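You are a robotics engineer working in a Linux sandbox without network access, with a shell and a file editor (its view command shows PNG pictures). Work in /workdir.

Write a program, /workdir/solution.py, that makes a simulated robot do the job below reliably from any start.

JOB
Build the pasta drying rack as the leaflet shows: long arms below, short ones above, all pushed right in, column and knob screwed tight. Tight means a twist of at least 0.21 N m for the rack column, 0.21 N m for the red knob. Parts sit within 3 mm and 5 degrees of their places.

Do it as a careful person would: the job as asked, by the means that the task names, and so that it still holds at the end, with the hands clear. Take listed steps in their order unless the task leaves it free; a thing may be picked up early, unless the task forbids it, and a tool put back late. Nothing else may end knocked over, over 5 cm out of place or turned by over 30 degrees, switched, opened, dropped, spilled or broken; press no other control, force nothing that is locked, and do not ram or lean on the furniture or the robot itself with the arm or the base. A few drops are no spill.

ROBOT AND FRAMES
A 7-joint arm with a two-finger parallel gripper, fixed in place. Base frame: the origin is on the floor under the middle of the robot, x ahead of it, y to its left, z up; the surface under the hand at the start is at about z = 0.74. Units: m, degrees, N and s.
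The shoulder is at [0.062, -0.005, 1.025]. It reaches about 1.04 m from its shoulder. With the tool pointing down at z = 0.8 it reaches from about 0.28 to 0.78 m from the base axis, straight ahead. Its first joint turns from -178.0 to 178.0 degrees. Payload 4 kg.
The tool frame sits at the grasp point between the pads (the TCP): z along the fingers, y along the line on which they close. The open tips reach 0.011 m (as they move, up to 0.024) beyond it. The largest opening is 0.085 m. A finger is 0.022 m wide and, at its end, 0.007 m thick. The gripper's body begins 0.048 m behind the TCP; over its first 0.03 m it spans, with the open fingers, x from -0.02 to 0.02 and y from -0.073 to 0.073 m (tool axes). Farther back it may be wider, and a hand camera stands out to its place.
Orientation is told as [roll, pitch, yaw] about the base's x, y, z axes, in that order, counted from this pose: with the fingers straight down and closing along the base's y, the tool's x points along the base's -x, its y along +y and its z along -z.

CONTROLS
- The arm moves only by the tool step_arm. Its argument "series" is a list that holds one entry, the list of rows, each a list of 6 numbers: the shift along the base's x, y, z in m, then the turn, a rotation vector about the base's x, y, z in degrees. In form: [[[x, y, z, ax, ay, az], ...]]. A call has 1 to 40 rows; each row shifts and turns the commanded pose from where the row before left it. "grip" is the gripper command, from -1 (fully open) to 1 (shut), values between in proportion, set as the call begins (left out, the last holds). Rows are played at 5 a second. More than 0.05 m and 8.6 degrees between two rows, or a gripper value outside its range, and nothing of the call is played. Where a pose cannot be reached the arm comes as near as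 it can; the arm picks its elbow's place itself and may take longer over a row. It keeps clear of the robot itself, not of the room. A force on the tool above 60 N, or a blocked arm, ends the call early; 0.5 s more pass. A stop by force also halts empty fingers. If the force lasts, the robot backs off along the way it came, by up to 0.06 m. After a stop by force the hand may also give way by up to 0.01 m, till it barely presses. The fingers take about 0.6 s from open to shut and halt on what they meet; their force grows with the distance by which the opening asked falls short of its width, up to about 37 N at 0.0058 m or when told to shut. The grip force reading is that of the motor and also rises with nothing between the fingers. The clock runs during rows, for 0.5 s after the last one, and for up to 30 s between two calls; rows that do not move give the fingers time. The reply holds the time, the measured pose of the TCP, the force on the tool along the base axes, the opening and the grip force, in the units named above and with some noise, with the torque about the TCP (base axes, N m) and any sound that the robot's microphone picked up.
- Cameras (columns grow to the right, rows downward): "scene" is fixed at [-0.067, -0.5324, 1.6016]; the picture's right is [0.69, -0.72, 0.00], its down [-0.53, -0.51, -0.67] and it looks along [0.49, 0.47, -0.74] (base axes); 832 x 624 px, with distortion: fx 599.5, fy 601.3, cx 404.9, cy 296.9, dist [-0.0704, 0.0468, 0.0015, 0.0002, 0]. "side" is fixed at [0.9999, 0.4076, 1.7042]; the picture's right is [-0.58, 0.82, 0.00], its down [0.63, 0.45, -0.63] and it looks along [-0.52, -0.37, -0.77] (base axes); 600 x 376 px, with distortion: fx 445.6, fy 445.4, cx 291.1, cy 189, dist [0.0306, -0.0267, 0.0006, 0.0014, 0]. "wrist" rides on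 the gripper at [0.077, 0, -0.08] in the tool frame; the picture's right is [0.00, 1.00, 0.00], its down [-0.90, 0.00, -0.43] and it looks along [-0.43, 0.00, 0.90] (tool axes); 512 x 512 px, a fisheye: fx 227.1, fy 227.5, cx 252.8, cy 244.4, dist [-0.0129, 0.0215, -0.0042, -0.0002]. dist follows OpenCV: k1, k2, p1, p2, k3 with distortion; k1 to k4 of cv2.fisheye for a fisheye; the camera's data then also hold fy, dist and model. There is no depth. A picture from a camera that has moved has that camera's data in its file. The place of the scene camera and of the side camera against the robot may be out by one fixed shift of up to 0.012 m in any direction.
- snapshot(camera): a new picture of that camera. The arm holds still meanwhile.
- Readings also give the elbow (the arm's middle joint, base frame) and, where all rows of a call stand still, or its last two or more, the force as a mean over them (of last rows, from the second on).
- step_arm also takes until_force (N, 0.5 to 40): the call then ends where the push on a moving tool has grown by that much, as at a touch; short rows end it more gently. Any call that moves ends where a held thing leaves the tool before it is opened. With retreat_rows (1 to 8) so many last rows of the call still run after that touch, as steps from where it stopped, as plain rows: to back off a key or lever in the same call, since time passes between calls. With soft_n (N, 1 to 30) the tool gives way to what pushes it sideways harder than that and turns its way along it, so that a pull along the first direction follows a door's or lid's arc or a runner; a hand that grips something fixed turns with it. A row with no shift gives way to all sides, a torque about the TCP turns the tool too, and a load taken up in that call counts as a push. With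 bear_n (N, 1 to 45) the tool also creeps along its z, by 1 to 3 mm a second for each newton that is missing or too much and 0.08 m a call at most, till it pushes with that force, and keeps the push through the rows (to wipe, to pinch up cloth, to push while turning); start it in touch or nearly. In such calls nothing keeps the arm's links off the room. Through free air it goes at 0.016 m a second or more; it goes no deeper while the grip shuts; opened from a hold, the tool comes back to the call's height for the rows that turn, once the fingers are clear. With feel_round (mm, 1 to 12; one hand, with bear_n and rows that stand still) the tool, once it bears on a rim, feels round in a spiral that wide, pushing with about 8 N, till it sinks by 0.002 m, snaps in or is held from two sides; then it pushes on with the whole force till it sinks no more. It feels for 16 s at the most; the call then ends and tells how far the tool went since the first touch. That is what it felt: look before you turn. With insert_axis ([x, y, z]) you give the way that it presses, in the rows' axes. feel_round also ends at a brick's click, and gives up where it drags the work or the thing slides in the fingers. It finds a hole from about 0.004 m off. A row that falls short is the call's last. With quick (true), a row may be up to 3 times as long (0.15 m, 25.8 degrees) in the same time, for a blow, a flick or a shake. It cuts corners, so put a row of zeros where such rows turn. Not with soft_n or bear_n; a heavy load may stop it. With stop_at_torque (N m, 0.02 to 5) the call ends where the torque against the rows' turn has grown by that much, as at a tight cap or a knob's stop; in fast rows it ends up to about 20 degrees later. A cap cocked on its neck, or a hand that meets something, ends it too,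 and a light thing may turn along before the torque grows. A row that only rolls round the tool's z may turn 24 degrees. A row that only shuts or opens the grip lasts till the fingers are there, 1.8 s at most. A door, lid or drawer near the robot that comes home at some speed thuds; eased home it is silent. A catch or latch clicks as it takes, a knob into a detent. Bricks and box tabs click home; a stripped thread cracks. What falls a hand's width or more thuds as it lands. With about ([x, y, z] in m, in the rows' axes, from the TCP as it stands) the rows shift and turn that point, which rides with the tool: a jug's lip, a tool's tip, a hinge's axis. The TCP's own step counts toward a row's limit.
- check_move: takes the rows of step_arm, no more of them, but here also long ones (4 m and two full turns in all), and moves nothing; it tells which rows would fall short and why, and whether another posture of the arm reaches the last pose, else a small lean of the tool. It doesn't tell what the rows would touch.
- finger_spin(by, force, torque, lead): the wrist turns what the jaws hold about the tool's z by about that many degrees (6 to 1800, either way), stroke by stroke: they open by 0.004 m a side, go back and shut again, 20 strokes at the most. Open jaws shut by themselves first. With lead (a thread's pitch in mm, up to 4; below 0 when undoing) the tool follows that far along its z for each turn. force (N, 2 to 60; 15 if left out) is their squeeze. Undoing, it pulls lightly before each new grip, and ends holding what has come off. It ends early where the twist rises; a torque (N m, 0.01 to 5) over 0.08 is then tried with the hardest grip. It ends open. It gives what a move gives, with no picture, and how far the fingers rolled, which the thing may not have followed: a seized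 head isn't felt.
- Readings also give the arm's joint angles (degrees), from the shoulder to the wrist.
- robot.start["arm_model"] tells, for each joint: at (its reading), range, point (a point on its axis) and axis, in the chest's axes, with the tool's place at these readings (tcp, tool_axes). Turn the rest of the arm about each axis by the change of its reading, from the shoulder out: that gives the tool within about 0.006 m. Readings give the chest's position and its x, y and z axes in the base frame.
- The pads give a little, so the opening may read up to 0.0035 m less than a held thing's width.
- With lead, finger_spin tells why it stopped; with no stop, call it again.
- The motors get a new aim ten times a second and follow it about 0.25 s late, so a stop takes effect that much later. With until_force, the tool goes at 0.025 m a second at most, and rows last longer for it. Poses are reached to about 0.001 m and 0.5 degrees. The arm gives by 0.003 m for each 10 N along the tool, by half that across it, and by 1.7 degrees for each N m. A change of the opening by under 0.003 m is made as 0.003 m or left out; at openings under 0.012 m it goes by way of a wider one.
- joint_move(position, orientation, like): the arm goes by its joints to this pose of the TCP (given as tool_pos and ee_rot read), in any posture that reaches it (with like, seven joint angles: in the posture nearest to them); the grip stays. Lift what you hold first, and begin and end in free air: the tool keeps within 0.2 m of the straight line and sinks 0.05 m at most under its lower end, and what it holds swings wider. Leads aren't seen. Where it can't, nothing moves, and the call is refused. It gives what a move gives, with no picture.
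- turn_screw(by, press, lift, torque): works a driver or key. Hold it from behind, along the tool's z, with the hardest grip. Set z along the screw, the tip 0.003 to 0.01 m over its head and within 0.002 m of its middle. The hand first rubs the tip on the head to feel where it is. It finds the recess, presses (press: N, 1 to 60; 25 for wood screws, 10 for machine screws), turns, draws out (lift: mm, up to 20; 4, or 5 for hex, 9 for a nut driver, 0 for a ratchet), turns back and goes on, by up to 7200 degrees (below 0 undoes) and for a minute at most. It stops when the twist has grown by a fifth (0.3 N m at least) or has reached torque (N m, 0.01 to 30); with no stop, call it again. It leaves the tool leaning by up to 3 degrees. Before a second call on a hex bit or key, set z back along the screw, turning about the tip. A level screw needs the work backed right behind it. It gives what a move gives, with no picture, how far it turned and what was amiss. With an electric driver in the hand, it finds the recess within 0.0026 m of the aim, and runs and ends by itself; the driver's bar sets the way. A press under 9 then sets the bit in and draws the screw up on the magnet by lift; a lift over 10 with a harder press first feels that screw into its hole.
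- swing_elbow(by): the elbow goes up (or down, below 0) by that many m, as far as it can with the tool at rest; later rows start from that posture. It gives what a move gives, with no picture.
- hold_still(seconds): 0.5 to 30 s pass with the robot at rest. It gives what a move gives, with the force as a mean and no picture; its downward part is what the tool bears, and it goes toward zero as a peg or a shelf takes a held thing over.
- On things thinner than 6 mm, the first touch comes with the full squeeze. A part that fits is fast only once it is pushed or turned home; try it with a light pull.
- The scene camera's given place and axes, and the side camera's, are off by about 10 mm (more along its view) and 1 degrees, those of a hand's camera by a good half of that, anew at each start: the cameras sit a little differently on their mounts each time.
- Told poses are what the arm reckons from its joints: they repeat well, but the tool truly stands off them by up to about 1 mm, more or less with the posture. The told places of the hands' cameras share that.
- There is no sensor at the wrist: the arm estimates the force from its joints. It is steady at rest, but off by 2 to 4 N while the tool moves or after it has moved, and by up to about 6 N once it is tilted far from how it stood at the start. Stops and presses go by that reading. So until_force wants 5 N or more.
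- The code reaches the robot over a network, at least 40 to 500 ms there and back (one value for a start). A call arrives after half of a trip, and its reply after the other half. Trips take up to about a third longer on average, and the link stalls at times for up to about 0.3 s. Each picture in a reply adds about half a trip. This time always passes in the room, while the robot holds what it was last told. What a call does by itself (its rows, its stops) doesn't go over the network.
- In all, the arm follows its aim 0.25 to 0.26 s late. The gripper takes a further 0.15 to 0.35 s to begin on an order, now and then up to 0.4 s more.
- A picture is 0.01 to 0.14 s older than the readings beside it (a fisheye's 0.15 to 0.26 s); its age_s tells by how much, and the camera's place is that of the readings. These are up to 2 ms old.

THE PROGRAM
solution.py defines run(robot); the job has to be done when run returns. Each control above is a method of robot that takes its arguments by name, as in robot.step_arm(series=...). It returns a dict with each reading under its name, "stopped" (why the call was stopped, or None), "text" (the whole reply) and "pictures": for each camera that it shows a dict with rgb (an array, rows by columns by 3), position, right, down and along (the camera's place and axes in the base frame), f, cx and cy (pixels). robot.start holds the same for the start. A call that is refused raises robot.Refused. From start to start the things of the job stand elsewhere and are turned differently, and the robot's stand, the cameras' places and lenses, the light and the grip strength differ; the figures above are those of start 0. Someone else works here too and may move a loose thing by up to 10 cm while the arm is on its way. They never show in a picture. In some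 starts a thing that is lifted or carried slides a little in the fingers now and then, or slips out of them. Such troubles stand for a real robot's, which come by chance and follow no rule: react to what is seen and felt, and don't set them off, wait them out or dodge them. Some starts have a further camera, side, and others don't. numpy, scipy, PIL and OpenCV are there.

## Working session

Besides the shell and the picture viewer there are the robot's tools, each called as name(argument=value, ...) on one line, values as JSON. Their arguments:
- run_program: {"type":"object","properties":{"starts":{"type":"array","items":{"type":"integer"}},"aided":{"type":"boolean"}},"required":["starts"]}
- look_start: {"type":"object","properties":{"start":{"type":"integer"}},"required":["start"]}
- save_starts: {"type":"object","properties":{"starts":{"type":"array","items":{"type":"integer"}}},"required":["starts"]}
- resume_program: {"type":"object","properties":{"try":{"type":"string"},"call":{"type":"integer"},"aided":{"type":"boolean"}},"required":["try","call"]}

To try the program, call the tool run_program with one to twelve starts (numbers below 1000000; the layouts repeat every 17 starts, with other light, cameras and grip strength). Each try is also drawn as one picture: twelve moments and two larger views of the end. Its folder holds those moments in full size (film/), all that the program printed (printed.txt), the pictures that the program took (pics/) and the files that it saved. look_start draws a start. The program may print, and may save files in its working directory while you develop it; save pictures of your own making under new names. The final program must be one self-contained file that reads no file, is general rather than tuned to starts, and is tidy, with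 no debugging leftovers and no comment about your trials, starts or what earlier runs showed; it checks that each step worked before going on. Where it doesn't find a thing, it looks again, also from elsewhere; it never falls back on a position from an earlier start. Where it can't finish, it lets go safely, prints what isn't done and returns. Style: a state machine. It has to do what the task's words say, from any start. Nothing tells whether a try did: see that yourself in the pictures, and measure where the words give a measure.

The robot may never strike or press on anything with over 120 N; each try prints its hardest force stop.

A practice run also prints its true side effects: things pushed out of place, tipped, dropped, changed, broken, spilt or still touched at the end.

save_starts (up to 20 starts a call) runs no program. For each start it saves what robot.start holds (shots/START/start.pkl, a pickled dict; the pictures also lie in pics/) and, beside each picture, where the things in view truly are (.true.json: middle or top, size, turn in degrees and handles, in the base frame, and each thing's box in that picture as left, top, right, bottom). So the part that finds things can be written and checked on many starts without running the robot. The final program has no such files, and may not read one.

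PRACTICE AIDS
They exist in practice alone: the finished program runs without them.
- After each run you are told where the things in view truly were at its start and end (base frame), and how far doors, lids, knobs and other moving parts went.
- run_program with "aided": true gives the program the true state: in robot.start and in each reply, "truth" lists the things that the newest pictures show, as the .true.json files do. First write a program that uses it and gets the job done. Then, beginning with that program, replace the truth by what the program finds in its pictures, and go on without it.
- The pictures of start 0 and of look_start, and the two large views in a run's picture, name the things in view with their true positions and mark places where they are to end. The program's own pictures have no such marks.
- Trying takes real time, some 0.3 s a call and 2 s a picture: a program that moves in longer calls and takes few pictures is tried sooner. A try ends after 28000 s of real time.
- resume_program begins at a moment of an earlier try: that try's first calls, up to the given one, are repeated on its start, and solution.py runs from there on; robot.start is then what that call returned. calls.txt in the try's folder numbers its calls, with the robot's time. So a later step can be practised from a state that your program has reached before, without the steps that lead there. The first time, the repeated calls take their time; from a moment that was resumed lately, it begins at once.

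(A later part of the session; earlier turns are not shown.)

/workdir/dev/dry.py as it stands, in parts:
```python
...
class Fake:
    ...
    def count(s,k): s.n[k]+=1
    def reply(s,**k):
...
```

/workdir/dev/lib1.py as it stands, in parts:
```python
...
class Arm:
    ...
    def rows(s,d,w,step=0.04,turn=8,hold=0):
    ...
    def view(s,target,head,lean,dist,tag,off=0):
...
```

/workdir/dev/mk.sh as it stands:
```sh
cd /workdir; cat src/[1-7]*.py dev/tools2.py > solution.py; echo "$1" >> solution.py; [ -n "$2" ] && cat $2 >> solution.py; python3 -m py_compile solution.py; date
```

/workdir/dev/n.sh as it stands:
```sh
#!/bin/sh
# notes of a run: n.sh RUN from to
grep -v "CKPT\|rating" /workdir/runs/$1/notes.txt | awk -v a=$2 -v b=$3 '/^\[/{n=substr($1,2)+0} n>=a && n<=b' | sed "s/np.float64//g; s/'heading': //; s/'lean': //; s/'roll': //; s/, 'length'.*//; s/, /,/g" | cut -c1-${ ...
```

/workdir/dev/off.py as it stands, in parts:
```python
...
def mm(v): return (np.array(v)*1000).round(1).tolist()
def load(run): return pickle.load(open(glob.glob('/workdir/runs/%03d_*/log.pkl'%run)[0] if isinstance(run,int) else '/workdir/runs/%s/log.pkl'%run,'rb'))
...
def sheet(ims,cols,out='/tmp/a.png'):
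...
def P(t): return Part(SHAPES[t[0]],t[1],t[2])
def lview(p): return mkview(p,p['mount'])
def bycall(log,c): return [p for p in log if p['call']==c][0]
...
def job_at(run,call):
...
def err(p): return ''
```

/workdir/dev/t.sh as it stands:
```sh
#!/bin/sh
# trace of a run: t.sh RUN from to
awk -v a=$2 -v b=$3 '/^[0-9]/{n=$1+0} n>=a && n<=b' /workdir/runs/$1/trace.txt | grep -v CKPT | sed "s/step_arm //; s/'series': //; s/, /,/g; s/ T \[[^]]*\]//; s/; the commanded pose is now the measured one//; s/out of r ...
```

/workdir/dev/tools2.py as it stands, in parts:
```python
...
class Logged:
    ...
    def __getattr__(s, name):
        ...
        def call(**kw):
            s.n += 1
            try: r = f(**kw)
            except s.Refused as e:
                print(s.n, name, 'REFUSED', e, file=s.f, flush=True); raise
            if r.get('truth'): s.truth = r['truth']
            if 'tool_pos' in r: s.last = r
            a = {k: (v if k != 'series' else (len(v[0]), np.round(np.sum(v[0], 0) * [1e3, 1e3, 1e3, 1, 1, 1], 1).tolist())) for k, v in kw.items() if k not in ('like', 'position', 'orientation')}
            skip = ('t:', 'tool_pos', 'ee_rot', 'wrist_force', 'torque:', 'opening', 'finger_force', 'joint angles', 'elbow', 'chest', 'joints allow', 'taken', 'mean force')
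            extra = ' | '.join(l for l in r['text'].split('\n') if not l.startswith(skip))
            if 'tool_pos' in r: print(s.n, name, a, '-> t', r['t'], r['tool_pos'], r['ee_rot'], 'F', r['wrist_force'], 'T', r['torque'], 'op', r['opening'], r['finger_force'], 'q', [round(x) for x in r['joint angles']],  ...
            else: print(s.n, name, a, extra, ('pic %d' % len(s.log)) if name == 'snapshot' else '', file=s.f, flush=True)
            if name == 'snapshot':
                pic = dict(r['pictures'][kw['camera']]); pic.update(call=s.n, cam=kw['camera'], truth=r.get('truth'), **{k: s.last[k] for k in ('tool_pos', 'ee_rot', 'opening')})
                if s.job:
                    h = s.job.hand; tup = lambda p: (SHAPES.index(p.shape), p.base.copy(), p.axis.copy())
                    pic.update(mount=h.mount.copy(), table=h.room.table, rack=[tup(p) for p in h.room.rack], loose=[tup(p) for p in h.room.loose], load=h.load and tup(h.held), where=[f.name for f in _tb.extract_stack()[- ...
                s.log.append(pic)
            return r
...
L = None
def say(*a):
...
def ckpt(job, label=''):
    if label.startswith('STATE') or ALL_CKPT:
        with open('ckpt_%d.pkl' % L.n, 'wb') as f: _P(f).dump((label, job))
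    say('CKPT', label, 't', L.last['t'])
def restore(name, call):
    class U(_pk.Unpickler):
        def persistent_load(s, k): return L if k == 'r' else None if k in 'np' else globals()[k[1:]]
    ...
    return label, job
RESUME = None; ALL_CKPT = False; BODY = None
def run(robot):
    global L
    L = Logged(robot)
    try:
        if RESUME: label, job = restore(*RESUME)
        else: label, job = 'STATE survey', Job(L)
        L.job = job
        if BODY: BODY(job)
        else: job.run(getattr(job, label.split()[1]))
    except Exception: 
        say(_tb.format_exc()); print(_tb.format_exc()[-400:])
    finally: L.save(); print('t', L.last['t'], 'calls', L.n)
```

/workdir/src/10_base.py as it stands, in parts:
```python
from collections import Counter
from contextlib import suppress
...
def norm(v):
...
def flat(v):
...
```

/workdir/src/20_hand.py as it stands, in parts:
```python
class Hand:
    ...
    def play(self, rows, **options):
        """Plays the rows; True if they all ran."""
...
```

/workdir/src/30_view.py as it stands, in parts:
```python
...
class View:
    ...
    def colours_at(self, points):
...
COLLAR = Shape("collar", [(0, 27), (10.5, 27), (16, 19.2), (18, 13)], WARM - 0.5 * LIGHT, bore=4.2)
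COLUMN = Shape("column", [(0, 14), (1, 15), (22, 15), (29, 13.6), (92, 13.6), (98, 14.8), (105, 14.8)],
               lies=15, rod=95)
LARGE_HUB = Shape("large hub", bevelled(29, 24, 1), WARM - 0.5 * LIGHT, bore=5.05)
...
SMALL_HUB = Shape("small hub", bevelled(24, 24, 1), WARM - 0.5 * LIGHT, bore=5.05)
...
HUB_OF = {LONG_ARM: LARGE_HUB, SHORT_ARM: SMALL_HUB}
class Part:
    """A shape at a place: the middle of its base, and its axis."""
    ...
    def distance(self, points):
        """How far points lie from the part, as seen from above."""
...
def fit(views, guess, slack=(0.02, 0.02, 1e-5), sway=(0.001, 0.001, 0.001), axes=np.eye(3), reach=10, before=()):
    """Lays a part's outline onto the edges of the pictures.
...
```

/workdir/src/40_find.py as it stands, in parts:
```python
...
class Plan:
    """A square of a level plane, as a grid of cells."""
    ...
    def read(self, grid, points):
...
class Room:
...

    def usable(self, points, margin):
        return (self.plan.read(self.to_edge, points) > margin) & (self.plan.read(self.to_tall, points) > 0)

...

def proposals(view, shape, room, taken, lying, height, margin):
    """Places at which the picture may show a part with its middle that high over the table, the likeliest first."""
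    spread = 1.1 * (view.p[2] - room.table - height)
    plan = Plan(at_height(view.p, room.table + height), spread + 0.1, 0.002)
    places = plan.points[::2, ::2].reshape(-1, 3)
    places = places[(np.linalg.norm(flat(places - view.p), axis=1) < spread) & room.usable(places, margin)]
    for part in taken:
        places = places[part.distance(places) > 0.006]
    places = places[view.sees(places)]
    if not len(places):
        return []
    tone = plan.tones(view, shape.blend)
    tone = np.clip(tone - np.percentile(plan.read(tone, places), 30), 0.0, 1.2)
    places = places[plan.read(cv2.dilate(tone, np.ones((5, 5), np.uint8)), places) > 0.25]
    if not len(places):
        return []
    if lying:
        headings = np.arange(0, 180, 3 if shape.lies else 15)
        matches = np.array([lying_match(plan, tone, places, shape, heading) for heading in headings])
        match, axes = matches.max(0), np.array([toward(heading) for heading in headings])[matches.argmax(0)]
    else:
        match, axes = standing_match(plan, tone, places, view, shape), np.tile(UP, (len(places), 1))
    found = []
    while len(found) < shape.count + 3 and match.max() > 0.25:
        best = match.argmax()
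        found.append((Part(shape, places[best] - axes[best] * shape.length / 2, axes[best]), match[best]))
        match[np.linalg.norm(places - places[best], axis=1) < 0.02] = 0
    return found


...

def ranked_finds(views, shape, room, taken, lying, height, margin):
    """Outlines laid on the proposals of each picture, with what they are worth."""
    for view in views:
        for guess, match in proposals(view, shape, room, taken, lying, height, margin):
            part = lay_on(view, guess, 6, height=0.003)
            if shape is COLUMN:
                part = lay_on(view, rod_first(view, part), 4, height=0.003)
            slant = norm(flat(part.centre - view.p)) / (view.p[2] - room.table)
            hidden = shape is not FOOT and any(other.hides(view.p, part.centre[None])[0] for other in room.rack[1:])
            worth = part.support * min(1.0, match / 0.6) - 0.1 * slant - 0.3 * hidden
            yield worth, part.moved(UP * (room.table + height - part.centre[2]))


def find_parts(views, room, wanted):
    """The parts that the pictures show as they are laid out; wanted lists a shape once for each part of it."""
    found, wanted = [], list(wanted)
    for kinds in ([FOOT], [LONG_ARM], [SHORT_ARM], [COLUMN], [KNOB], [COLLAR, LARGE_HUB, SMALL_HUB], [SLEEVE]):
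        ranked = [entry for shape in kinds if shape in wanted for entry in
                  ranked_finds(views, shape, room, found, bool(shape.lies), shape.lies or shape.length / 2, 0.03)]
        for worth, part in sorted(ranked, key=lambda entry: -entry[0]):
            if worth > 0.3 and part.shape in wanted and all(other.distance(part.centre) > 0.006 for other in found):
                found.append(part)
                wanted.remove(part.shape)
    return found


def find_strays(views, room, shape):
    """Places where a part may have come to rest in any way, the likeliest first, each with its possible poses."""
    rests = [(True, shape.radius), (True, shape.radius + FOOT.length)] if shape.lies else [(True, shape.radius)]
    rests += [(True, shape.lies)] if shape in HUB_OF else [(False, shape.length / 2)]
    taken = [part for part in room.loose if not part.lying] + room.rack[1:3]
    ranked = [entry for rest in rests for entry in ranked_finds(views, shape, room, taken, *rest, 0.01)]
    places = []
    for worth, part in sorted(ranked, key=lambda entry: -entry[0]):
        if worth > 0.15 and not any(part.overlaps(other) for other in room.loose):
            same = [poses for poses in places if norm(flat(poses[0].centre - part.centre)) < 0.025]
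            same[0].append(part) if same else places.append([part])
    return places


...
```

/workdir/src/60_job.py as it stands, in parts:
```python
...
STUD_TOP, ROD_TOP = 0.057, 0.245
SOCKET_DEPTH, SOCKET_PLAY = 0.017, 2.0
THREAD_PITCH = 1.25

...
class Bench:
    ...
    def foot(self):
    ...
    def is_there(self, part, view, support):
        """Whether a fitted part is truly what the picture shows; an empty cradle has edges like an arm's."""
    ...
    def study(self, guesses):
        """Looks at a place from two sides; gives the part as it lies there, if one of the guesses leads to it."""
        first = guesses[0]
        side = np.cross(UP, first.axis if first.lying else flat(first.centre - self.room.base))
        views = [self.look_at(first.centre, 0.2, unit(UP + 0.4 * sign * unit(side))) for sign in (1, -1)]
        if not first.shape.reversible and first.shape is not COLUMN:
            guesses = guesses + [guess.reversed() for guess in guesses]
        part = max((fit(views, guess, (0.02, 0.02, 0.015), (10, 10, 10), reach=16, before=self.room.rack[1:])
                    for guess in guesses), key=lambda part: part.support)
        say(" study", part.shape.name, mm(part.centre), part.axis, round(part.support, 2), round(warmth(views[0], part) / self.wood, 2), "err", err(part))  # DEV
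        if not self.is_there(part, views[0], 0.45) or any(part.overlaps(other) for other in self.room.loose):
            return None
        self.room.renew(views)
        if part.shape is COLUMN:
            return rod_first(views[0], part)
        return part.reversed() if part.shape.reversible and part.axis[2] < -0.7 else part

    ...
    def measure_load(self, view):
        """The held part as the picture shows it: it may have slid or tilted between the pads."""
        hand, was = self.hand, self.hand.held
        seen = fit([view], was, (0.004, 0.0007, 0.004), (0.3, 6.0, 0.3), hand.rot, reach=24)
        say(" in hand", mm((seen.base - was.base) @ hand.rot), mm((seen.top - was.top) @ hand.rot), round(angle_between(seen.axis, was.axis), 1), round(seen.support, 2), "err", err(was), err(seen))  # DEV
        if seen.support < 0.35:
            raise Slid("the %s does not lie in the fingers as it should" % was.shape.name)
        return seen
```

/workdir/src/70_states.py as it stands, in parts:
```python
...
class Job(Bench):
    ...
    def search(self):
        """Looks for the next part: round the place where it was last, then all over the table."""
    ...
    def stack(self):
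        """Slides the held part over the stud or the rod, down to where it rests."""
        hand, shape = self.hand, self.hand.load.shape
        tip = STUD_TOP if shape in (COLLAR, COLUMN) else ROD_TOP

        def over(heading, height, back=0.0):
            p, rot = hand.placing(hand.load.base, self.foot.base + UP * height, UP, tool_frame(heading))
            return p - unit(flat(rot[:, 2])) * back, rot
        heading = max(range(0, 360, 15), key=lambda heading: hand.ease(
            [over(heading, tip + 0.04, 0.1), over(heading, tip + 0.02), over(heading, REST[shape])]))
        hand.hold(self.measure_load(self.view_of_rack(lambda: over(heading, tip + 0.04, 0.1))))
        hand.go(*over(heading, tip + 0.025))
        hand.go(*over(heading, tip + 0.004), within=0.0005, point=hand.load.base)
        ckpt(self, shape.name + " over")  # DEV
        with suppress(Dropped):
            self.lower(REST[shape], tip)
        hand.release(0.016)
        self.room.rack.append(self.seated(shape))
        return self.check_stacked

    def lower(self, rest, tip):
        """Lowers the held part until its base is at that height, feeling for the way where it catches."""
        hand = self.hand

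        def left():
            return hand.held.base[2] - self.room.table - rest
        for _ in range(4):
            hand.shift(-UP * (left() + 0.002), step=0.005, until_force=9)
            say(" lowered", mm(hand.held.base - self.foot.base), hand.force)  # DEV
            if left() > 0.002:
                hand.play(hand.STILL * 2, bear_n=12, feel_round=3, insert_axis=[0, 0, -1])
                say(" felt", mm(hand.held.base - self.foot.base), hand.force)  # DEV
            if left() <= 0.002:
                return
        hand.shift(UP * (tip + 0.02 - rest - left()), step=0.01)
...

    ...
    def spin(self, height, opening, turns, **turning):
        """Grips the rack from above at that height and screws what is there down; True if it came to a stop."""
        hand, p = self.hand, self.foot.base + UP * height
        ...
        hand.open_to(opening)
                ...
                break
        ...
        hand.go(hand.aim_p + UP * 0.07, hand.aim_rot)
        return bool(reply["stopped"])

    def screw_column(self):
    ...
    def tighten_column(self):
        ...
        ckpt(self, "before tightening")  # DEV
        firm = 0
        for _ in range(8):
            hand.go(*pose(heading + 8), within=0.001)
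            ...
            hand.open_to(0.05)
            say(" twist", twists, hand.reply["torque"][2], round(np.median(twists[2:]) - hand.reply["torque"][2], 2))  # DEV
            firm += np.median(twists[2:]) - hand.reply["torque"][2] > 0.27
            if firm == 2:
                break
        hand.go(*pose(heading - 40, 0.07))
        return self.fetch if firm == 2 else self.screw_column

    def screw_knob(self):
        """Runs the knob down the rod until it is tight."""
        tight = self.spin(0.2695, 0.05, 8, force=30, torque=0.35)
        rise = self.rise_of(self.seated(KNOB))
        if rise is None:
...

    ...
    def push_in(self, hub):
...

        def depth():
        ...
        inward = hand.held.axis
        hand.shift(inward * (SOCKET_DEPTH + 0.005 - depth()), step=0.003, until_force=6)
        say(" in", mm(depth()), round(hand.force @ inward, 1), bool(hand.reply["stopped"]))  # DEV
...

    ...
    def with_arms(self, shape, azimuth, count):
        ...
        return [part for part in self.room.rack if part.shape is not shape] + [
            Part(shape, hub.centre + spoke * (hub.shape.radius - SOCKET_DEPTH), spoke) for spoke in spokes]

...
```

View /workdir/runs/026_start6/film.png

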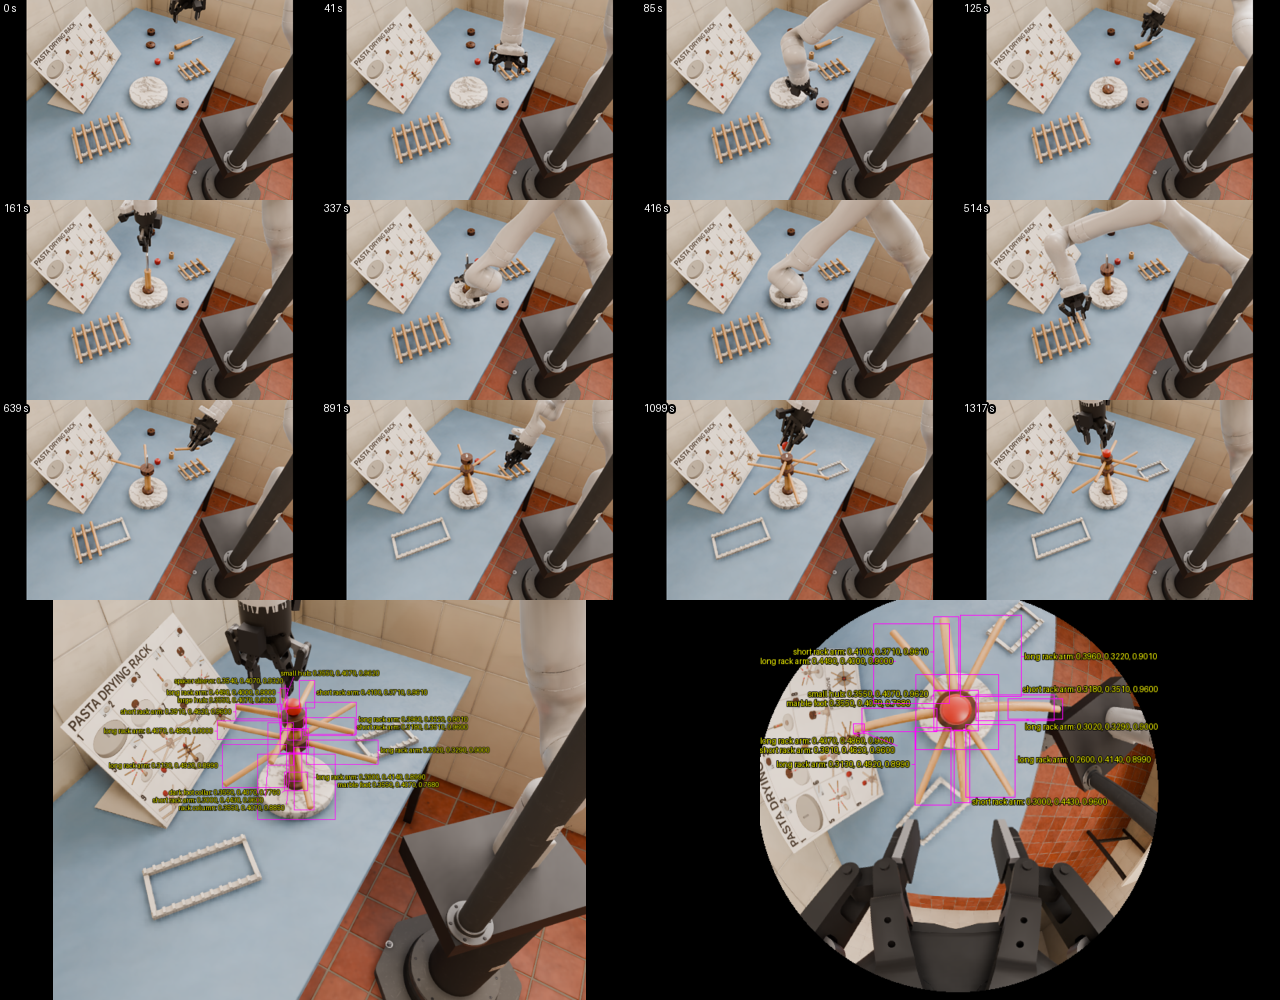

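```bash
cd /workdir && for s in 3 6; do echo == $s; sh dev/n.sh 026_start$s 0 900 330 | grep "twist\|spin"; done; sh dev/t.sh 026_start6 78 112 250 | sed 's/q \[.*//' | head -5; grep -h "^[0-9]" runs/026_start6/trace.txt | awk '$1>=78 && $1<=104' | sed "s/step_arm //; s/'series': //; s/, /,/g; s/ q \[.*//" | cut -c1-220
```

```text
== 3
[89]  spin {'mean force': [0.93,-0.89,0.2],'fingers rolled': 960.0,'strokes': 6} None 's rolled: 960.0\nstrokes: 6'
[90]  spin {'mean force': [-0.15,-1.13,0.24],'fingers rolled': 620.0,'strokes': 6} None 's rolled: 620.0\nstrokes: 6'
[91]  spin {'mean force': [-0.75,0.33,0.47],'fingers rolled': 108.0,'strokes': 4} it turns too hard,or the strokes slip,at about 0.16 N m 's rolled: 108.0\nstrokes: 4\nstopped: it turns too hard,or the strokes slip,at about 0.16 N m'
[108]  twist [0.5,0.58,0.47,0.48,0.68,0.66,0.57,0.21] 0.07 0.45
[120]  twist [0.53,0.39,0.35,0.32,0.48,0.57,0.36,0.34] 0.03 0.32
[436]  spin {'mean force': [-0.48,-0.53,0.41],'fingers rolled': 880.0,'strokes': 6} None 's rolled: 880.0\nstrokes: 6'
[437]  spin {'mean force': [1.28,0.08,-1.42],'fingers rolled': 720.0,'strokes': 5} None 's rolled: 720.0\nstrokes: 5'
[438]  spin {'mean force': [0.46,-0.52,0.12],'fingers rolled': 578.0,'strokes': 6} the twist at the wrist rose to the torque asked for 's rolled: 578.0\nstrokes: 6\nstopped: the twist at the wrist rose to the torque asked for'
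== 6
[72]  spin {'mean force': [-0.67,-1.73,0.42],'fingers rolled': 930.0,'strokes': 6} None 's rolled: 930.0\nstrokes: 6'
[73]  spin {'mean force': [-1.11,1.57,-0.38],'fingers rolled': 596.0,'strokes': 6} None 's rolled: 596.0\nstrokes: 6'
[74]  spin {'mean force': [-0.39,-1.23,-0.27],'fingers rolled': 202.0,'strokes': 3} None 's rolled: 202.0\nstrokes: 3'
[92]  twist [0.74,0.55,0.61,0.75,0.61,1.16,0.88,0.99] 0.4 0.41
[105]  twist [0.61,0.71,0.6,0.55,0.72,0.89,0.74,0.58] 0.48 0.18
[118]  twist [0.54,0.51,0.59,0.64,0.5,0.76,0.74,0.89] 0.5 0.19
[132]  twist [0.63,0.84,0.67,0.89,0.83,0.79,0.82,0.99] 0.61 0.21
[146]  twist [0.66,0.45,0.88,0.77,0.62,0.58,0.55,0.76] 0.46 0.23
[159]  twist [0.48,0.69,0.74,0.68,0.86,0.6,0.6,0.79] 0.46 0.25
[172]  twist [-0.06,0.42,0.94,0.67,0.86,0.72,0.59,0.89] 0.37 0.42
[490]  spin {'mean force': [-1.48,-0.67,1.92],'fingers rolled': 930.0,'strokes': 6} None 's rolled: 930.0\nstrokes: 6'
[491]  spin {'mean force': [-1.71,-0.16,1.61],'fingers rolled': 720.0,'strokes': 5} None 's rolled: 720.0\nstrokes: 5'
[492]  spin {'mean force': [-2.07,-0.65,0.92],'fingers rolled': 510.0,'strokes': 5} the twist at the wrist rose to the torque asked for 's rolled: 510.0\nstrokes: 5\nstopped: the twist at the wrist rose to the torque asked for'
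78 {(37,[-76.6,0.6,-171.2,-87.9,-7.1,207.6])} -> t 332.2 [0.283,0.4038,0.8601] [0,-45.1,-0.1] F [0.3,-1.5,0.0] op 0.05 0.1 
79   pic 16
#  foot [-0.6,-0.6,-0.0] 0.63
#  seated [0.2,-0.8,-0.3] [-0.002  0.002  1.   ] 0.91 err ([0.1,0.3,0.3],0)
80 {(5,[70.1,-0.8,0,0,-0,8.0])} -> t 334.2 [0.3532,0.4031,0.86] [0,-45.1,7.7] F [-1,-1.2,0.8] op 0.05 0.0 
78 {(37,[-76.6,0.6,-171.2,-87.9,-7.1,207.6])} -> t 332.2 [0.283,0.4038,0.8601] [0.0,-45.1,-0.1] F [0.3,-1.5,0.0] T [0.3,0.01,0.41] op 0.05 0.1
79 snapshot {'camera': 'wrist'}  pic 16
80 {(5,[70.1,-0.8,0.0,0.0,-0.0,8.0])} -> t 334.2 [0.3532,0.4031,0.86] [0.0,-45.1,7.7] F [-1.0,-1.2,0.8] T [0.21,-0.09,0.29] op 0.05 0.0
81 {(3,[-0.6,0.3,0.4,-0.0,-0.0,0.0])} -> t 335.4 [0.3523,0.4034,0.8609] [0.0,-45.1,7.6] F [-1.4,-2.2,1.7] T [0.2,-0.09,0.46] op 0.05 0.0
82 {(3,[0.6,0.5,-0.4,-0.0,0.0,-8.0])} -> t 336.7 [0.3527,0.4043,0.8603] [0.2,-45.0,-0.4] F [-1.6,-1.0,1.0] T [0.06,-0.13,0.4] op 0.05 0.1
83 {(1,[0.0,0.0,0.0,0.0,0.0,0.0]),'grip': 1.0} -> t 338.6 [0.3527,0.4041,0.8604] [0.2,-45.0,-0.4] F [-2.1,-0.8,1.6] T [-0.19,-0.07,0.34] op 0.028 34.3
84 {(3,[0.0,0.5,0.0,0.0,0.0,-5.0])} -> t 339.9 [0.3528,0.4046,0.8604] [0.1,-45.0,-4.9] F [-1.7,-1.8,0.9] T [0.22,-0.17,0.74] op 0.028 34.1
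85 {(3,[0.1,0.5,0.0,-0.0,0.0,-5.0])} -> t 341.1 [0.3528,0.405,0.8604] [0.0,-44.9,-9.7] F [0.7,-1.1,0.2] T [0.47,-0.05,0.55] op 0.028 33.6
86 {(3,[0.1,0.5,0.0,0.0,-0.0,-5.0])} -> t 342.4 [0.3536,0.4055,0.8604] [-0.2,-45.0,-14.8] F [0.4,-1.1,0.8] T [0.34,-0.38,0.61] op 0.028 33.8
87 {(3,[0.1,0.5,0.0,-0.0,0.0,-5.0])} -> t 343.6 [0.3539,0.4058,0.8603] [-0.1,-45.1,-19.8] F [0.5,-2.3,-0.1] T [0.33,-0.42,0.75] op 0.0284 33.5
88 {(3,[0.2,0.5,0.0,0.0,-0.0,-5.0])} -> t 344.9 [0.354,0.406,0.8602] [-0.2,-45.3,-24.7] F [1.8,-1.2,-0.4] T [-0.01,-0.4,0.61] op 0.028 33.6
89 {(3,[0.2,0.4,0.0,0.0,0.0,-5.0])} -> t 346.2 [0.3547,0.4064,0.8605] [0.0,-45.1,-29.9] F [0.9,-3.7,-0.9] T [0.07,-0.55,1.16] op 0.0276 33.4
90 {(3,[0.3,0.4,0.0,-0.0,-0.0,-5.0])} -> t 347.4 [0.3545,0.4069,0.8603] [0.0,-45.3,-34.6] F [0.9,-2.5,1.6] T [-0.21,-0.08,0.88] op 0.028 33.5
91 {(3,[0.3,0.4,0.0,-0.0,0.0,-5.0])} -> t 348.7 [0.3547,0.4073,0.8602] [0.0,-45.4,-39.7] F [0.0,-4.0,1.2] T [0.13,-0.19,0.99] op 0.028 34.2
92 {(1,[0.0,0.0,0.0,0.0,0.0,0.0]),'grip': -0.17647058823529416} -> t 349.9 [0.3541,0.4081,0.86] [-0.3,-44.9,-40.0] F [-2.2,-0.8,1.2] T [0.1,-0.21,0.4] op 0.05 0.1
93 {(8,[-1.3,-4.4,0.0,-0.0,-0.0,48.0])} -> t 352.2 [0.3532,0.4041,0.8599] [0.2,-44.9,7.6] F [-1.6,-2.0,-0.4] T [0.22,-0.35,0.48] op 0.05 0.0
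94 {(3,[-0.6,-0.4,0.5,-0.0,-0.0,0.0])} -> t 353.4 [0.353,0.4032,0.86] [0.2,-44.9,7.6] F [-0.5,-2.0,1.9] T [0.13,-0.1,0.53] op 0.05 0.1
95 {(3,[0.6,1.2,-0.5,-0.0,-0.0,-8.0])} -> t 354.7 [0.3531,0.4044,0.8598] [0.2,-45.0,-0.1] F [-1.1,-0.9,0.1] T [0.09,-0.27,0.5] op 0.05 0.0
96 {(1,[0.0,0.0,0.0,0.0,0.0,0.0]),'grip': 1.0} -> t 356.1 [0.3531,0.4039,0.8598] [0.2,-45.0,-0.1] F [-2.8,-2.2,1.6] T [-0.11,-0.28,0.44] op 0.028 33.5
97 {(3,[0.0,0.5,0.0,0.0,-0.0,-5.0])} -> t 357.4 [0.354,0.4044,0.8599] [0.0,-45.0,-4.6] F [1.7,-3.3,0.8] T [0.45,-0.08,0.61] op 0.0276 33.6
98 {(3,[0.1,0.5,0.0,-0.0,0.0,-5.0])} -> t 358.6 [0.3548,0.4046,0.8599] [0.0,-45.1,-9.6] F [3.1,-2.6,0.3] T [0.47,-0.13,0.71] op 0.0276 33.6
99 {(3,[0.1,0.5,0.0,0.0,0.0,-5.0])} -> t 359.9 [0.3543,0.4051,0.8598] [-0.3,-45.3,-14.6] F [1.9,-2.2,0.6] T [0.16,-0.44,0.6] op 0.028 34.1
100 {(3,[0.1,0.5,0.0,0.0,-0.0,-5.0])} -> t 361.2 [0.3542,0.4058,0.8597] [0.0,-45.3,-19.6] F [1.6,-3.3,0.3] T [0.39,-0.55,0.55] op 0.028 34.1
101 {(3,[0.2,0.5,0.0,0.0,0.0,-5.0])} -> t 362.5 [0.3547,0.4062,0.8597] [-0.4,-45.1,-24.8] F [-0.5,-3.4,2.1] T [0.08,-0.37,0.72] op 0.028 33.4
102 {(3,[0.2,0.4,0.0,-0.0,-0.0,-5.0])} -> t 363.7 [0.3548,0.4062,0.8597] [0.0,-45.3,-29.6] F [0.8,-4.0,1.7] T [0.12,-0.51,0.89] op 0.0276 33.7
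103 {(3,[0.3,0.4,0.0,0.0,0.0,-5.0])} -> t 365.0 [0.355,0.4065,0.8597] [-0.2,-45.3,-34.4] F [-0.7,-4.1,-0.4] T [0.07,-0.67,0.74] op 0.028 33.6
104 {(3,[0.3,0.4,0.0,-0.0,0.0,-5.0])} -> t 366.2 [0.3551,0.4068,0.8596] [0.0,-45.3,-39.6] F [0.1,-3.4,1.4] T [0.03,-0.23,0.58] op 0.028 34.3
```

```bash
cd /workdir && cat > /tmp/x6.py <<'E'
exec(open('/workdir/dev/off.py').read())
ims=[]
for run in ('026_start3','026_start6'):
  log=load(run)
  for p in log:
    if p['where'][-2:]==['stack','view_of_rack']:
        v=lview(p); foot=P(p['rack'][0]); plan=Plan(foot.top,0.11,0.00075)
        ims.append(np.clip(v.colours_at(plan.points),0,255).astype('uint8'))
        print(run,p['call'],[(t['name'],t['yaw'],t['centre'][:2]) for t in p['truth'] if t['name'] in('marble foot','rack column','dark foot collar')])
sheet(ims,6)
E
python3 /tmp/x6.py; grep -ho "op 0.0[0-9]* [0-9.]*" runs/02*/trace.txt >/dev/null; for r in runs/0[12]*; do [ -f $r/trace.txt ] && echo $r $(grep -o " op 0.0[0-9]* [0-9.]*" $r/trace.txt | awk '{print $3}' | sort -n | tail -3 | head -1); done | awk '$2>10' | tr '\n' ';'
```

```text
026_start3 45 [('marble foot', -58.0, [0.397, 0.038]), ('dark foot collar', -70.0, [0.421, -0.059]), ('rack column', -46.0, [0.626, -0.453])]
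026_start3 78 [('marble foot', -58.0, [0.397, 0.038]), ('dark foot collar', -70.0, [0.397, 0.038]), ('rack column', 105.0, [0.396, 0.137])]
026_start3 130 [('marble foot', -58.0, [0.397, 0.038]), ('dark foot collar', -70.0, [0.397, 0.038]), ('rack column', 98.0, [0.397, 0.038])]
026_start3 286 [('marble foot', -58.0, [0.397, 0.038]), ('dark foot collar', -70.0, [0.397, 0.038]), ('rack column', 98.0, [0.397, 0.038])]
026_start3 304 [('marble foot', -58.0, [0.397, 0.038]), ('dark foot collar', -70.0, [0.397, 0.038]), ('rack column', 98.0, [0.397, 0.038])]
026_start3 420 [('marble foot', -58.0, [0.397, 0.038]), ('dark foot collar', -70.0, [0.396, 0.038]), ('rack column', 98.0, [0.397, 0.038])]
026_start6 38 [('marble foot', -30.0, [0.358, 0.404]), ('dark foot collar', -115.0, [0.269, 0.454]), ('rack column', -73.0, [0.659, 0.082])]
026_start6 58 [('marble foot', -30.0, [0.358, 0.404]), ('dark foot collar', -115.0, [0.358, 0.405]), ('rack column', 166.0, [0.261, 0.43])]
026_start6 183 [('marble foot', -34.0, [0.355, 0.407]), ('dark foot collar', -119.0, [0.355, 0.407]), ('rack column', 155.0, [0.355, 0.407])]
026_start6 350 [('marble foot', -34.0, [0.355, 0.407]), ('dark foot collar', -119.0, [0.355, 0.407]), ('rack column', 155.0, [0.355, 0.407])]
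026_start6 367 [('marble foot', -34.0, [0.355, 0.407]), ('dark foot collar', -119.0, [0.355, 0.407]), ('rack column', 155.0, [0.355, 0.407])]
026_start6 478 [('marble foot', -34.0, [0.355, 0.407]), ('dark foot collar', -119.0, [0.355, 0.407]), ('rack column', 155.0, [0.355, 0.407])]
runs/012_start7 43.2;runs/013_start7 43.0;runs/016_start7 43.2;runs/017_start7 43.3;runs/020_start1 39.2;runs/020_start7 43.0;runs/021_start1 39.2;runs/021_start7 43.4;runs/022_start1 39.5;runs/022_start2 37.4;runs/022_start3 39.4;runs/022_start4 37.0;runs/023_start2 37.3;runs/024_start2 36.9;runs/025_start2 37.0;runs/026_start1 39.2;runs/026_start3 39.4;runs/026_start6 34.4;
```

View /tmp/a.png

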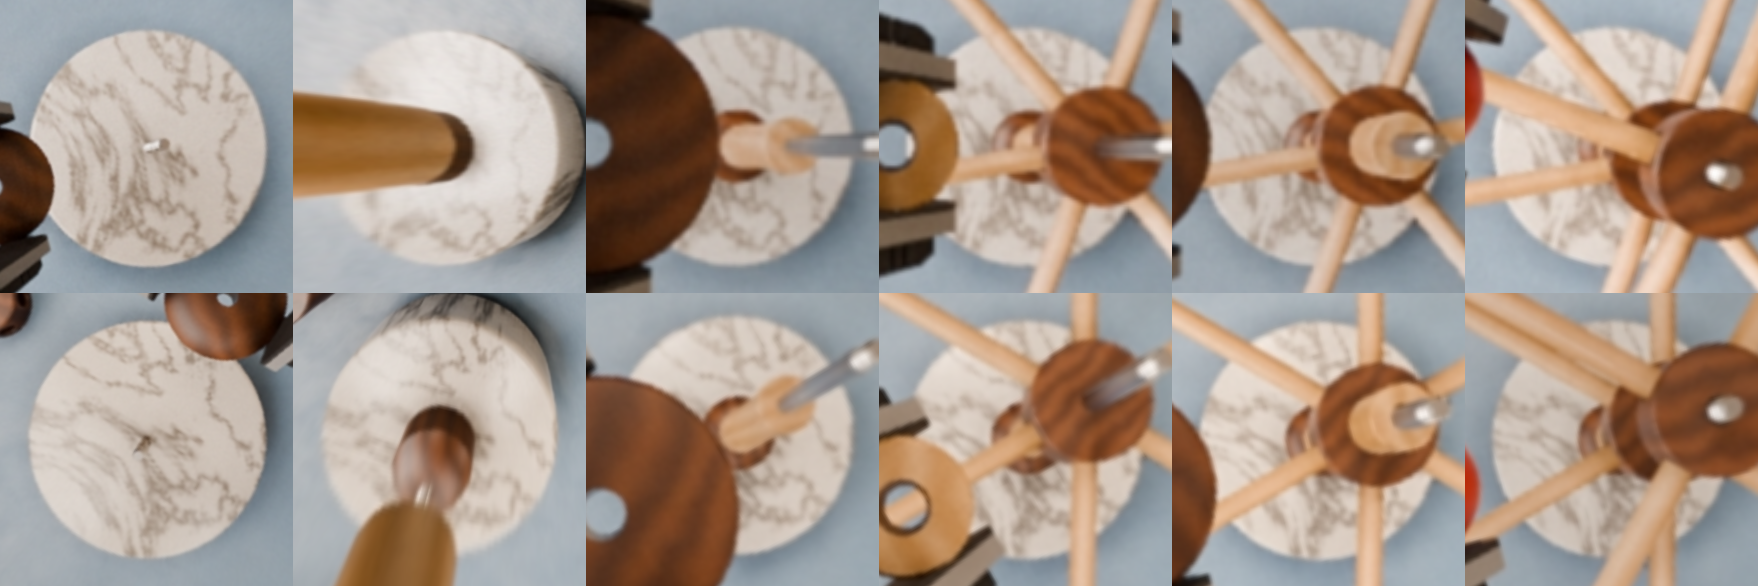

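```bash
cd /workdir && cat > /tmp/x7.py <<'E'
exec(open('/workdir/dev/off.py').read())
import os
for run in sorted(glob.glob('runs/0[12]*')):
  if not os.path.exists(run+'/log.pkl') or run<'runs/012' or run[5:8] in('018','019'): continue
  log=load(run[5:]); last=None; out=[]
  for p in log:
    d={t['name']:t for t in (p['truth'] or [])}
    if 'rack column' in d and 'marble foot' in d and d['rack column']['tilt']<3 and norm(flat(np.array(d['rack column']['centre'])-d['marble foot']['centre']))<0.003:
        k=(d['rack column']['yaw'],d['marble foot']['yaw'],d['rack column']['foot_top_z'][0])
        if k!=last: out.append((p['call'],)+k); last=k
  print(run,out)
E
python3 /tmp/x7.py; grep -h "twist" runs/02[0-5]*/notes.txt runs/02[0-5]*/trace.txt 2>/dev/null | cut -c1-200 | sort -u | head -30
```

```text
runs/012_start7 [(119, 48.0, -57.0, 0.785), (127, 47.0, -57.0, 0.785), (153, 46.0, -57.0, 0.785), (155, 45.0, -57.0, 0.785), (157, 44.0, -57.0, 0.785), (159, 43.0, -57.0, 0.785), (161, 41.0, -57.0, 0.785), (163, 40.0, -57.0, 0.785), (165, 39.0, -58.0, 0.785), (167, 38.0, -58.0, 0.785)]
runs/013_start7 [(187, 38.0, -58.0, 0.785)]
runs/014_start7 []
runs/015_start7 []
runs/016_start7 []
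runs/017_start7 [(184, 38.0, -58.0, 0.785), (242, 38.0, -58.0, 0.786), (248, 38.0, -58.0, 0.785)]
runs/020_start1 [(68, -131.0, -80.0, 0.846), (73, -131.0, -80.0, 0.801), (77, -131.0, -80.0, 0.79), (87, 61.0, -80.0, 0.787), (102, -19.0, -80.0, 0.787)]
runs/020_start7 []
runs/021_start1 [(73, -83.0, -80.0, 0.802), (77, -83.0, -80.0, 0.79), (91, -79.0, -80.0, 0.785), (122, -89.0, -80.0, 0.785)]
runs/021_start7 [(81, 135.0, -57.0, 0.845), (86, 135.0, -57.0, 0.802), (91, 132.0, -57.0, 0.79), (103, 140.0, -57.0, 0.785), (134, 126.0, -58.0, 0.785)]
runs/022_start1 [(78, 0.0, -80.0, 0.847), (83, 0.0, -80.0, 0.801), (87, 0.0, -80.0, 0.79), (101, 4.0, -80.0, 0.785), (132, -5.0, -80.0, 0.785), (496, -1.0, -75.0, 0.827), (498, -31.0, -106.0, 0.869), (502, -19.0, -93.0, 0.785), (523, -8.0, -83.0, 0.785)]
runs/022_start2 [(89, -17.0, 44.0, 0.846), (93, -17.0, 44.0, 0.801), (97, -17.0, 44.0, 0.79), (109, -13.0, 44.0, 0.785), (140, -25.0, 41.0, 0.785)]
runs/022_start3 [(78, 93.0, -58.0, 0.846), (83, 93.0, -58.0, 0.801), (87, 93.0, -58.0, 0.79), (103, 96.0, -58.0, 0.785), (133, 87.0, -58.0, 0.785), (404, 88.0, -57.0, 0.785), (571, 75.0, -70.0, 0.827), (575, 119.0, -26.0, 0.907)]
runs/022_start4 []
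runs/023_start2 [(188, -25.0, 41.0, 0.785)]
runs/024_start2 [(180, -25.0, 41.0, 0.785)]
runs/025_start2 [(179, -25.0, 41.0, 0.785), (200, -25.0, 42.0, 0.785)]
runs/026_start1 []
runs/026_start3 [(85, 103.0, -58.0, 0.79), (96, 108.0, -58.0, 0.785), (124, 98.0, -58.0, 0.785), (442, 91.0, -58.0, 0.785)]
runs/026_start6 [(66, 166.0, -30.0, 0.79), (79, 170.0, -30.0, 0.785), (177, 155.0, -34.0, 0.785), (496, 151.0, -34.0, 0.785)]
#  twist -0.01 -0.09
#  twist -0.11 -0.08
#  twist [-0.08, -0.42, 0.27, -0.04, 0.01, -0.09, 0.26, 0.31, 0.15, 0.2, 0.19] -0.13 [ 0.65 -3.6   0.73]
#  twist [-0.11, -0.2, -0.09, 0.04, 0.12, 0.26, 0.13, 0.18, 0.22, 0.29, 0.33] -0.11 [ 1.   -2.41  0.68]
#  twist [-0.12, -0.05, -0.11, 0.23, 0.3, 0.37, 0.22, -0.02, 0.17, 0.31, 0.4] -0.02 [ 0.8  -3.94  0.67]
#  twist [-0.14, -0.2, -0.37, 0.07, 0.07, 0.26, 0.29, 0.25, 0.11, 0.31, 0.57] 0.02 [ 0.96 -2.27  0.78]
#  twist [-0.18, 0.2, 0.1, 0.13, 0.18, 0.34, 0.15, 0.03, 0.2, 0.41, 0.34] -0.03 [ 3.76 -1.05  0.11]
#  twist [-0.23, -0.39, -0.02, 0.24, 0.62, 0.39, 0.45, 0.27, 0.17, 0.37, 0.51] -0.4 [ 0.66 -0.62 -0.31]
#  twist [0.1, 0.11, 0.49, 0.36, 0.49, 0.72, 0.66, 0.45, 0.22, 0.4, 0.44] -0.02 [-2.75  0.82 -0.06]
#  twist [0.24, 0.41, 0.47, 0.44, 0.54, 0.72, 0.56, 0.36, 0.17, 0.44, 0.55] 0.09 [-2.67  0.19 -0.01]
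#  twist [0.27, 0.16, 0.57, 0.58, 0.53, 0.55, 0.13, 0.4, 0.6, 0.37, 0.37] 0.05 [-4.21 -4.57  0.52]
#  twist [0.28, 0.01, 0.35, 0.47, 0.44, 0.35, 0.38, 0.55, 0.52, 0.42, 0.18] -0.16 [-4.04 -4.49  0.49]
[104]  twist [-0.11, -0.2, -0.09, 0.04, 0.12, 0.26, 0.13, 0.18, 0.22, 0.29, 0.33] -0.11 [ 1.   -2.41  0.68]
[114]  twist [-0.14, -0.2, -0.37, 0.07, 0.07, 0.26, 0.29, 0.25, 0.11, 0.31, 0.57] 0.02 [ 0.96 -2.27  0.78]
[116]  twist [-0.23, -0.39, -0.02, 0.24, 0.62, 0.39, 0.45, 0.27, 0.17, 0.37, 0.51] -0.4 [ 0.66 -0.62 -0.31]
[116]  twist [0.24, 0.41, 0.47, 0.44, 0.54, 0.72, 0.56, 0.36, 0.17, 0.44, 0.55] 0.09 [-2.67  0.19 -0.01]
[117]  twist [-0.12, -0.05, -0.11, 0.23, 0.3, 0.37, 0.22, -0.02, 0.17, 0.31, 0.4] -0.02 [ 0.8  -3.94  0.67]
[122]  twist [0.28, 0.01, 0.35, 0.47, 0.44, 0.35, 0.38, 0.55, 0.52, 0.42, 0.18] -0.16 [-4.04 -4.49  0.49]
[127]  twist [-0.08, -0.42, 0.27, -0.04, 0.01, -0.09, 0.26, 0.31, 0.15, 0.2, 0.19] -0.13 [ 0.65 -3.6   0.73]
[129]  twist [0.1, 0.11, 0.49, 0.36, 0.49, 0.72, 0.66, 0.45, 0.22, 0.4, 0.44] -0.02 [-2.75  0.82 -0.06]
[130]  twist [-0.18, 0.2, 0.1, 0.13, 0.18, 0.34, 0.15, 0.03, 0.2, 0.41, 0.34] -0.03 [ 3.76 -1.05  0.11]
[136]  twist [0.27, 0.16, 0.57, 0.58, 0.53, 0.55, 0.13, 0.4, 0.6, 0.37, 0.37] 0.05 [-4.21 -4.57  0.52]
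[92]  twist -0.11 -0.08
[98]  twist -0.01 -0.09
```

```bash
cd /workdir && python3 - <<'E'
import re
def sub(f,a,b,n=1):
    s=open(f).read(); assert s.count(a)>=1,(f,a); assert n==0 or s.count(a)==n,(f,a,s.count(a)); open(f,'w').write(s.replace(a,b))
J,S,F,B='src/60_job.py','src/70_states.py','src/40_find.py','src/10_base.py'
sub(J,'''        seen = fit([view], was, (0.004, 0.0007, 0.004), (0.3, 6.0, 0.3), hand.rot, reach=24)
''','''        kept = fit([view], was, (0.001, 0.0007, 0.001), (0.3, 1.5, 0.3), hand.rot, reach=4)
        slid = fit([view], was, (0.004, 0.0007, 0.004), (0.3, 6.0, 0.3), hand.rot, reach=24)
        seen = slid if slid.support > kept.support + 0.03 else kept
''')
sub(J,'round(seen.support, 2), "err", err(was), err(seen))','round(kept.support, 2), round(slid.support, 2), "err", err(was), err(seen))')
sub(J,'SOCKET_DEPTH, SOCKET_PLAY = 0.017, 2.0','SOCKET_DEPTH, SOCKET_PLAY = {LARGE_HUB: 0.017, SMALL_HUB: 0.0155}, 2.0')
sub(J,'THREAD_PITCH = 1.25','THREAD_PITCH, TIGHT = 1.25, 0.21')
sub(J,'if not self.is_there(part, views[0], 0.45) or','if not self.is_there(part, views[0], 0.55) or')
sub(S,'(SOCKET_DEPTH + 0.005 - depth())','(SOCKET_DEPTH[hub.shape] + 0.005 - depth())')
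sub(S,'''            Part(shape, hub.centre + spoke * (hub.shape.radius - SOCKET_DEPTH), spoke) for spoke in spokes]''','''            Part(shape, hub.centre + spoke * (hub.shape.radius - SOCKET_DEPTH[hub.shape]), spoke) for spoke in spokes]''')
sub(S,'''        tip = STUD_TOP if shape in (COLLAR, COLUMN) else ROD_TOP
''','''        tip, aside = STUD_TOP if shape in (COLLAR, COLUMN) else ROD_TOP, 0.0 if shape is COLUMN else 0.1
''')
sub(S,'[over(heading, tip + 0.04, 0.1), over(heading, tip + 0.02)','[over(heading, tip + 0.04, aside), over(heading, tip + 0.02)')
sub(S,'lambda: over(heading, tip + 0.04, 0.1)','lambda: over(heading, tip + 0.04, aside)')
sub(S,'''            if left() > 0.002:
                hand.play(''','''            if left() > min(0.002, (tip - rest) / 4):
                hand.play(''')
sub(S,'''        """Grips the rack from above at that height and screws what is there down; True if it came to a stop."""''','''        """Grips the rack from above at that height and screws what is there down; gives the twist that stopped it."""''')
sub(S,'''        return bool(reply["stopped"])
''','''        stop = reply["stopped"] or ""
        slip = re.search(r"([\\d.]+) N m", stop)
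        return turning["torque"] if "torque asked" in stop else float(slip.group(1)) if slip else 0.0
''')
sub(B,'from collections import Counter','import re\nfrom collections import Counter')
sub(S,'''        tight = self.spin(0.2695, 0.05, 8, force=30, torque=0.35)
''','''        tight = self.spin(0.2695, 0.05, 8, force=30, torque=0.35) > 1.2 * TIGHT
''')
sub(S,'''        firm = 0
        for _ in range(8):''','''        strokes = []
        while len(strokes) < 2 or len(strokes) < 8 and np.mean(strokes[-2:]) < 1.1 * TIGHT:''')
sub(S,'''            firm += np.median(twists[2:]) - hand.reply["torque"][2] > 0.27
            if firm == 2:
                break
''','''            strokes.append(np.mean(twists[2:]) - hand.reply["torque"][2])
''')
sub(S,'round(np.median(twists[2:]) - hand','round(np.mean(twists[2:]) - hand')
sub(S,'return self.fetch if firm == 2 else self.screw_column','return self.fetch if max(strokes) > TIGHT else self.screw_column')
sub(F,'def proposals(view, shape, room, taken, lying, height, margin):','def proposals(view, shape, room, taken, lying, height, stray):')
sub(F,'''    places = places[(np.linalg.norm(flat(places - view.p), axis=1) < spread) & room.usable(places, margin)]
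    for part in taken:
        places = places[part.distance(places) > 0.006]''','''    places = places[(np.linalg.norm(flat(places - view.p), axis=1) < spread) & room.usable(places, stray)]
    for part in taken:
        places = places[part.distance(places) > (0.011 if part.shape in HUB_OF and stray else 0.006)]''')
sub(F,'while len(found) < shape.count + 3 and','while len(found) < shape.count + (8 if stray else 3) and')
sub(F,'def ranked_finds(views, shape, room, taken, lying, height, margin):','def ranked_finds(views, shape, room, taken, lying, height, stray=False):')
sub(F,'in proposals(view, shape, room, taken, lying, height, margin):','in proposals(view, shape, room, taken, lying, height, stray):')
sub(F,'shape.lies or shape.length / 2, 0.03)]','shape.lies or shape.length / 2)]')
sub(F,'''    taken = [part for part in room.loose if not part.lying] + room.rack[1:3]
    ranked = [entry for rest in rests for entry in ranked_finds(views, shape, room, taken, *rest, 0.01)]''','''    taken = [part for part in room.loose if not (part.lying and shape in HUB_OF)] + room.rack[1:3]
    ranked = [entry for rest in rests for entry in ranked_finds(views, shape, room, taken, *rest, stray=True)]''')
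sub(F,'''    def usable(self, points, margin):
        return (self.plan.read(self.to_edge, points) > margin) & (self.plan.read(self.to_tall, points) > 0)''','''    def usable(self, points, stray):
        """Where a part may be; one that has strayed may lie at the table's edge or against something tall."""
        to_edge, to_tall = (0.01, -0.015) if stray else (0.03, 0.0)
        return (self.plan.read(self.to_edge, points) > to_edge) & (self.plan.read(self.to_tall, points) > to_tall)''')
E
cat > /tmp/x4.py <<'E'
exec(open('/workdir/dev/off.py').read())
import time
log=load('026_start1')
job=job_at('026_start1',75); room=job.room
for calls in ([78],[94,96,98,100,102],[117,119,121,124,127]):
  t=time.time(); vs=[lview(bycall(log,c)) for c in calls]
  rests=[(True,0.015),(True,0.042)]
  r=sorted([e for rest in rests for e in ranked_finds(vs,COLUMN,room,room.loose+room.rack[1:3],*rest,stray=True)],key=lambda e:-e[0])
  print(calls,time.time()-t,[(round(w,2),mm(p.centre)) for w,p in r[:6]])
E
python3 /tmp/x4.py
```

```text
[78] 2.9229655265808105 [(np.float64(0.58), [569.1, 565.9, 755.7]), (np.float64(0.31), [567.3, 550.9, 782.7]), (np.float64(0.31), [241.5, 640.0, 782.7]), (np.float64(0.28), [276.5, 484.1, 782.7]), (np.float64(0.28), [234.9, 675.2, 782.7]), (np.float64(0.25), [641.8, 201.5, 782.7])]
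[94, 96, 98, 100, 102] 6.43226957321167 [(np.float64(0.61), [567.8, 566.2, 755.7]), (np.float64(0.45), [568.8, 553.2, 782.7]), (np.float64(0.43), [569.7, 564.9, 755.7]), (np.float64(0.4), [567.8, 566.2, 755.7]), (np.float64(0.3), [563.1, 560.2, 782.7]), (np.float64(0.3), [606.2, 258.5, 782.7])]
[117, 119, 121, 124, 127] 7.414280891418457 [(np.float64(0.58), [254.1, 470.1, 782.7]), (np.float64(0.46), [274.7, 471.5, 782.7]), (np.float64(0.46), [229.6, 462.4, 782.7]), (np.float64(0.45), [528.5, 228.2, 782.7]), (np.float64(0.38), [231.0, 639.5, 782.7]), (np.float64(0.35), [244.2, 583.0, 782.7])]
```

```bash
cd /workdir && python3 - <<'E'
s=open('dev/tools2.py').read()
s=s.replace("""            s.n += 1
            try: r = f(**kw)
""","""            h = s.job and s.job.hand
            if name == 'step_arm' and DROPS and h and h.load and h.load.shape.name == DROPS[0][0] and len(kw['series'][0]) > 8 and 'until_force' not in kw:
                frac = DROPS.pop(0)[1]; rows = kw['series'][0]; still = [[0.0] * 6]
                call(series=[rows[:int(len(rows) * frac)]]); say('INJECT drop at', s.last['tool_pos'], s.last['ee_rot'])
                call(series=[still], grip=max(-1, 1 - 2 * (h.opening + 0.01) / 0.085)); r = dict(call(series=[still * 3], grip=1.0)); r['stopped'] = 'left the tool'
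                return r
            s.n += 1
            try: r = f(**kw)
""")
s=s.replace("""    say('CKPT', label, 't', L.last['t'])
""","""    say('CKPT', label, 't', L.last['t'])
    if UNTIL and label == 'STATE fetch' and len(job.room.rack) >= UNTIL: raise SystemError('until')
""")
s=s.replace("RESUME = None;","DROPS = []; UNTIL = 0; RESUME = None;")
s=s.replace("    except Exception: \n","    except SystemError: pass\n    except Exception: \n")
open('dev/tools2.py','w').write(s)
E
sh dev/mk.sh "ALL_CKPT=True; UNTIL=3; RESUME=('026_start1', 75)"; sed -n 70,78p runs/026_start1/calls.txt | cut -c1-100
```

```text
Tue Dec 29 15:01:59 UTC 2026
70 157.8 s snapshot
71 167.0 s step_arm
72 167.1 s snapshot
73 175.2 s step_arm
74 177.1 s swing_elbow
75 177.2 s snapshot
76 178.5 s step_arm
77 181.1 s step_arm
78 181.2 s snapshot
```

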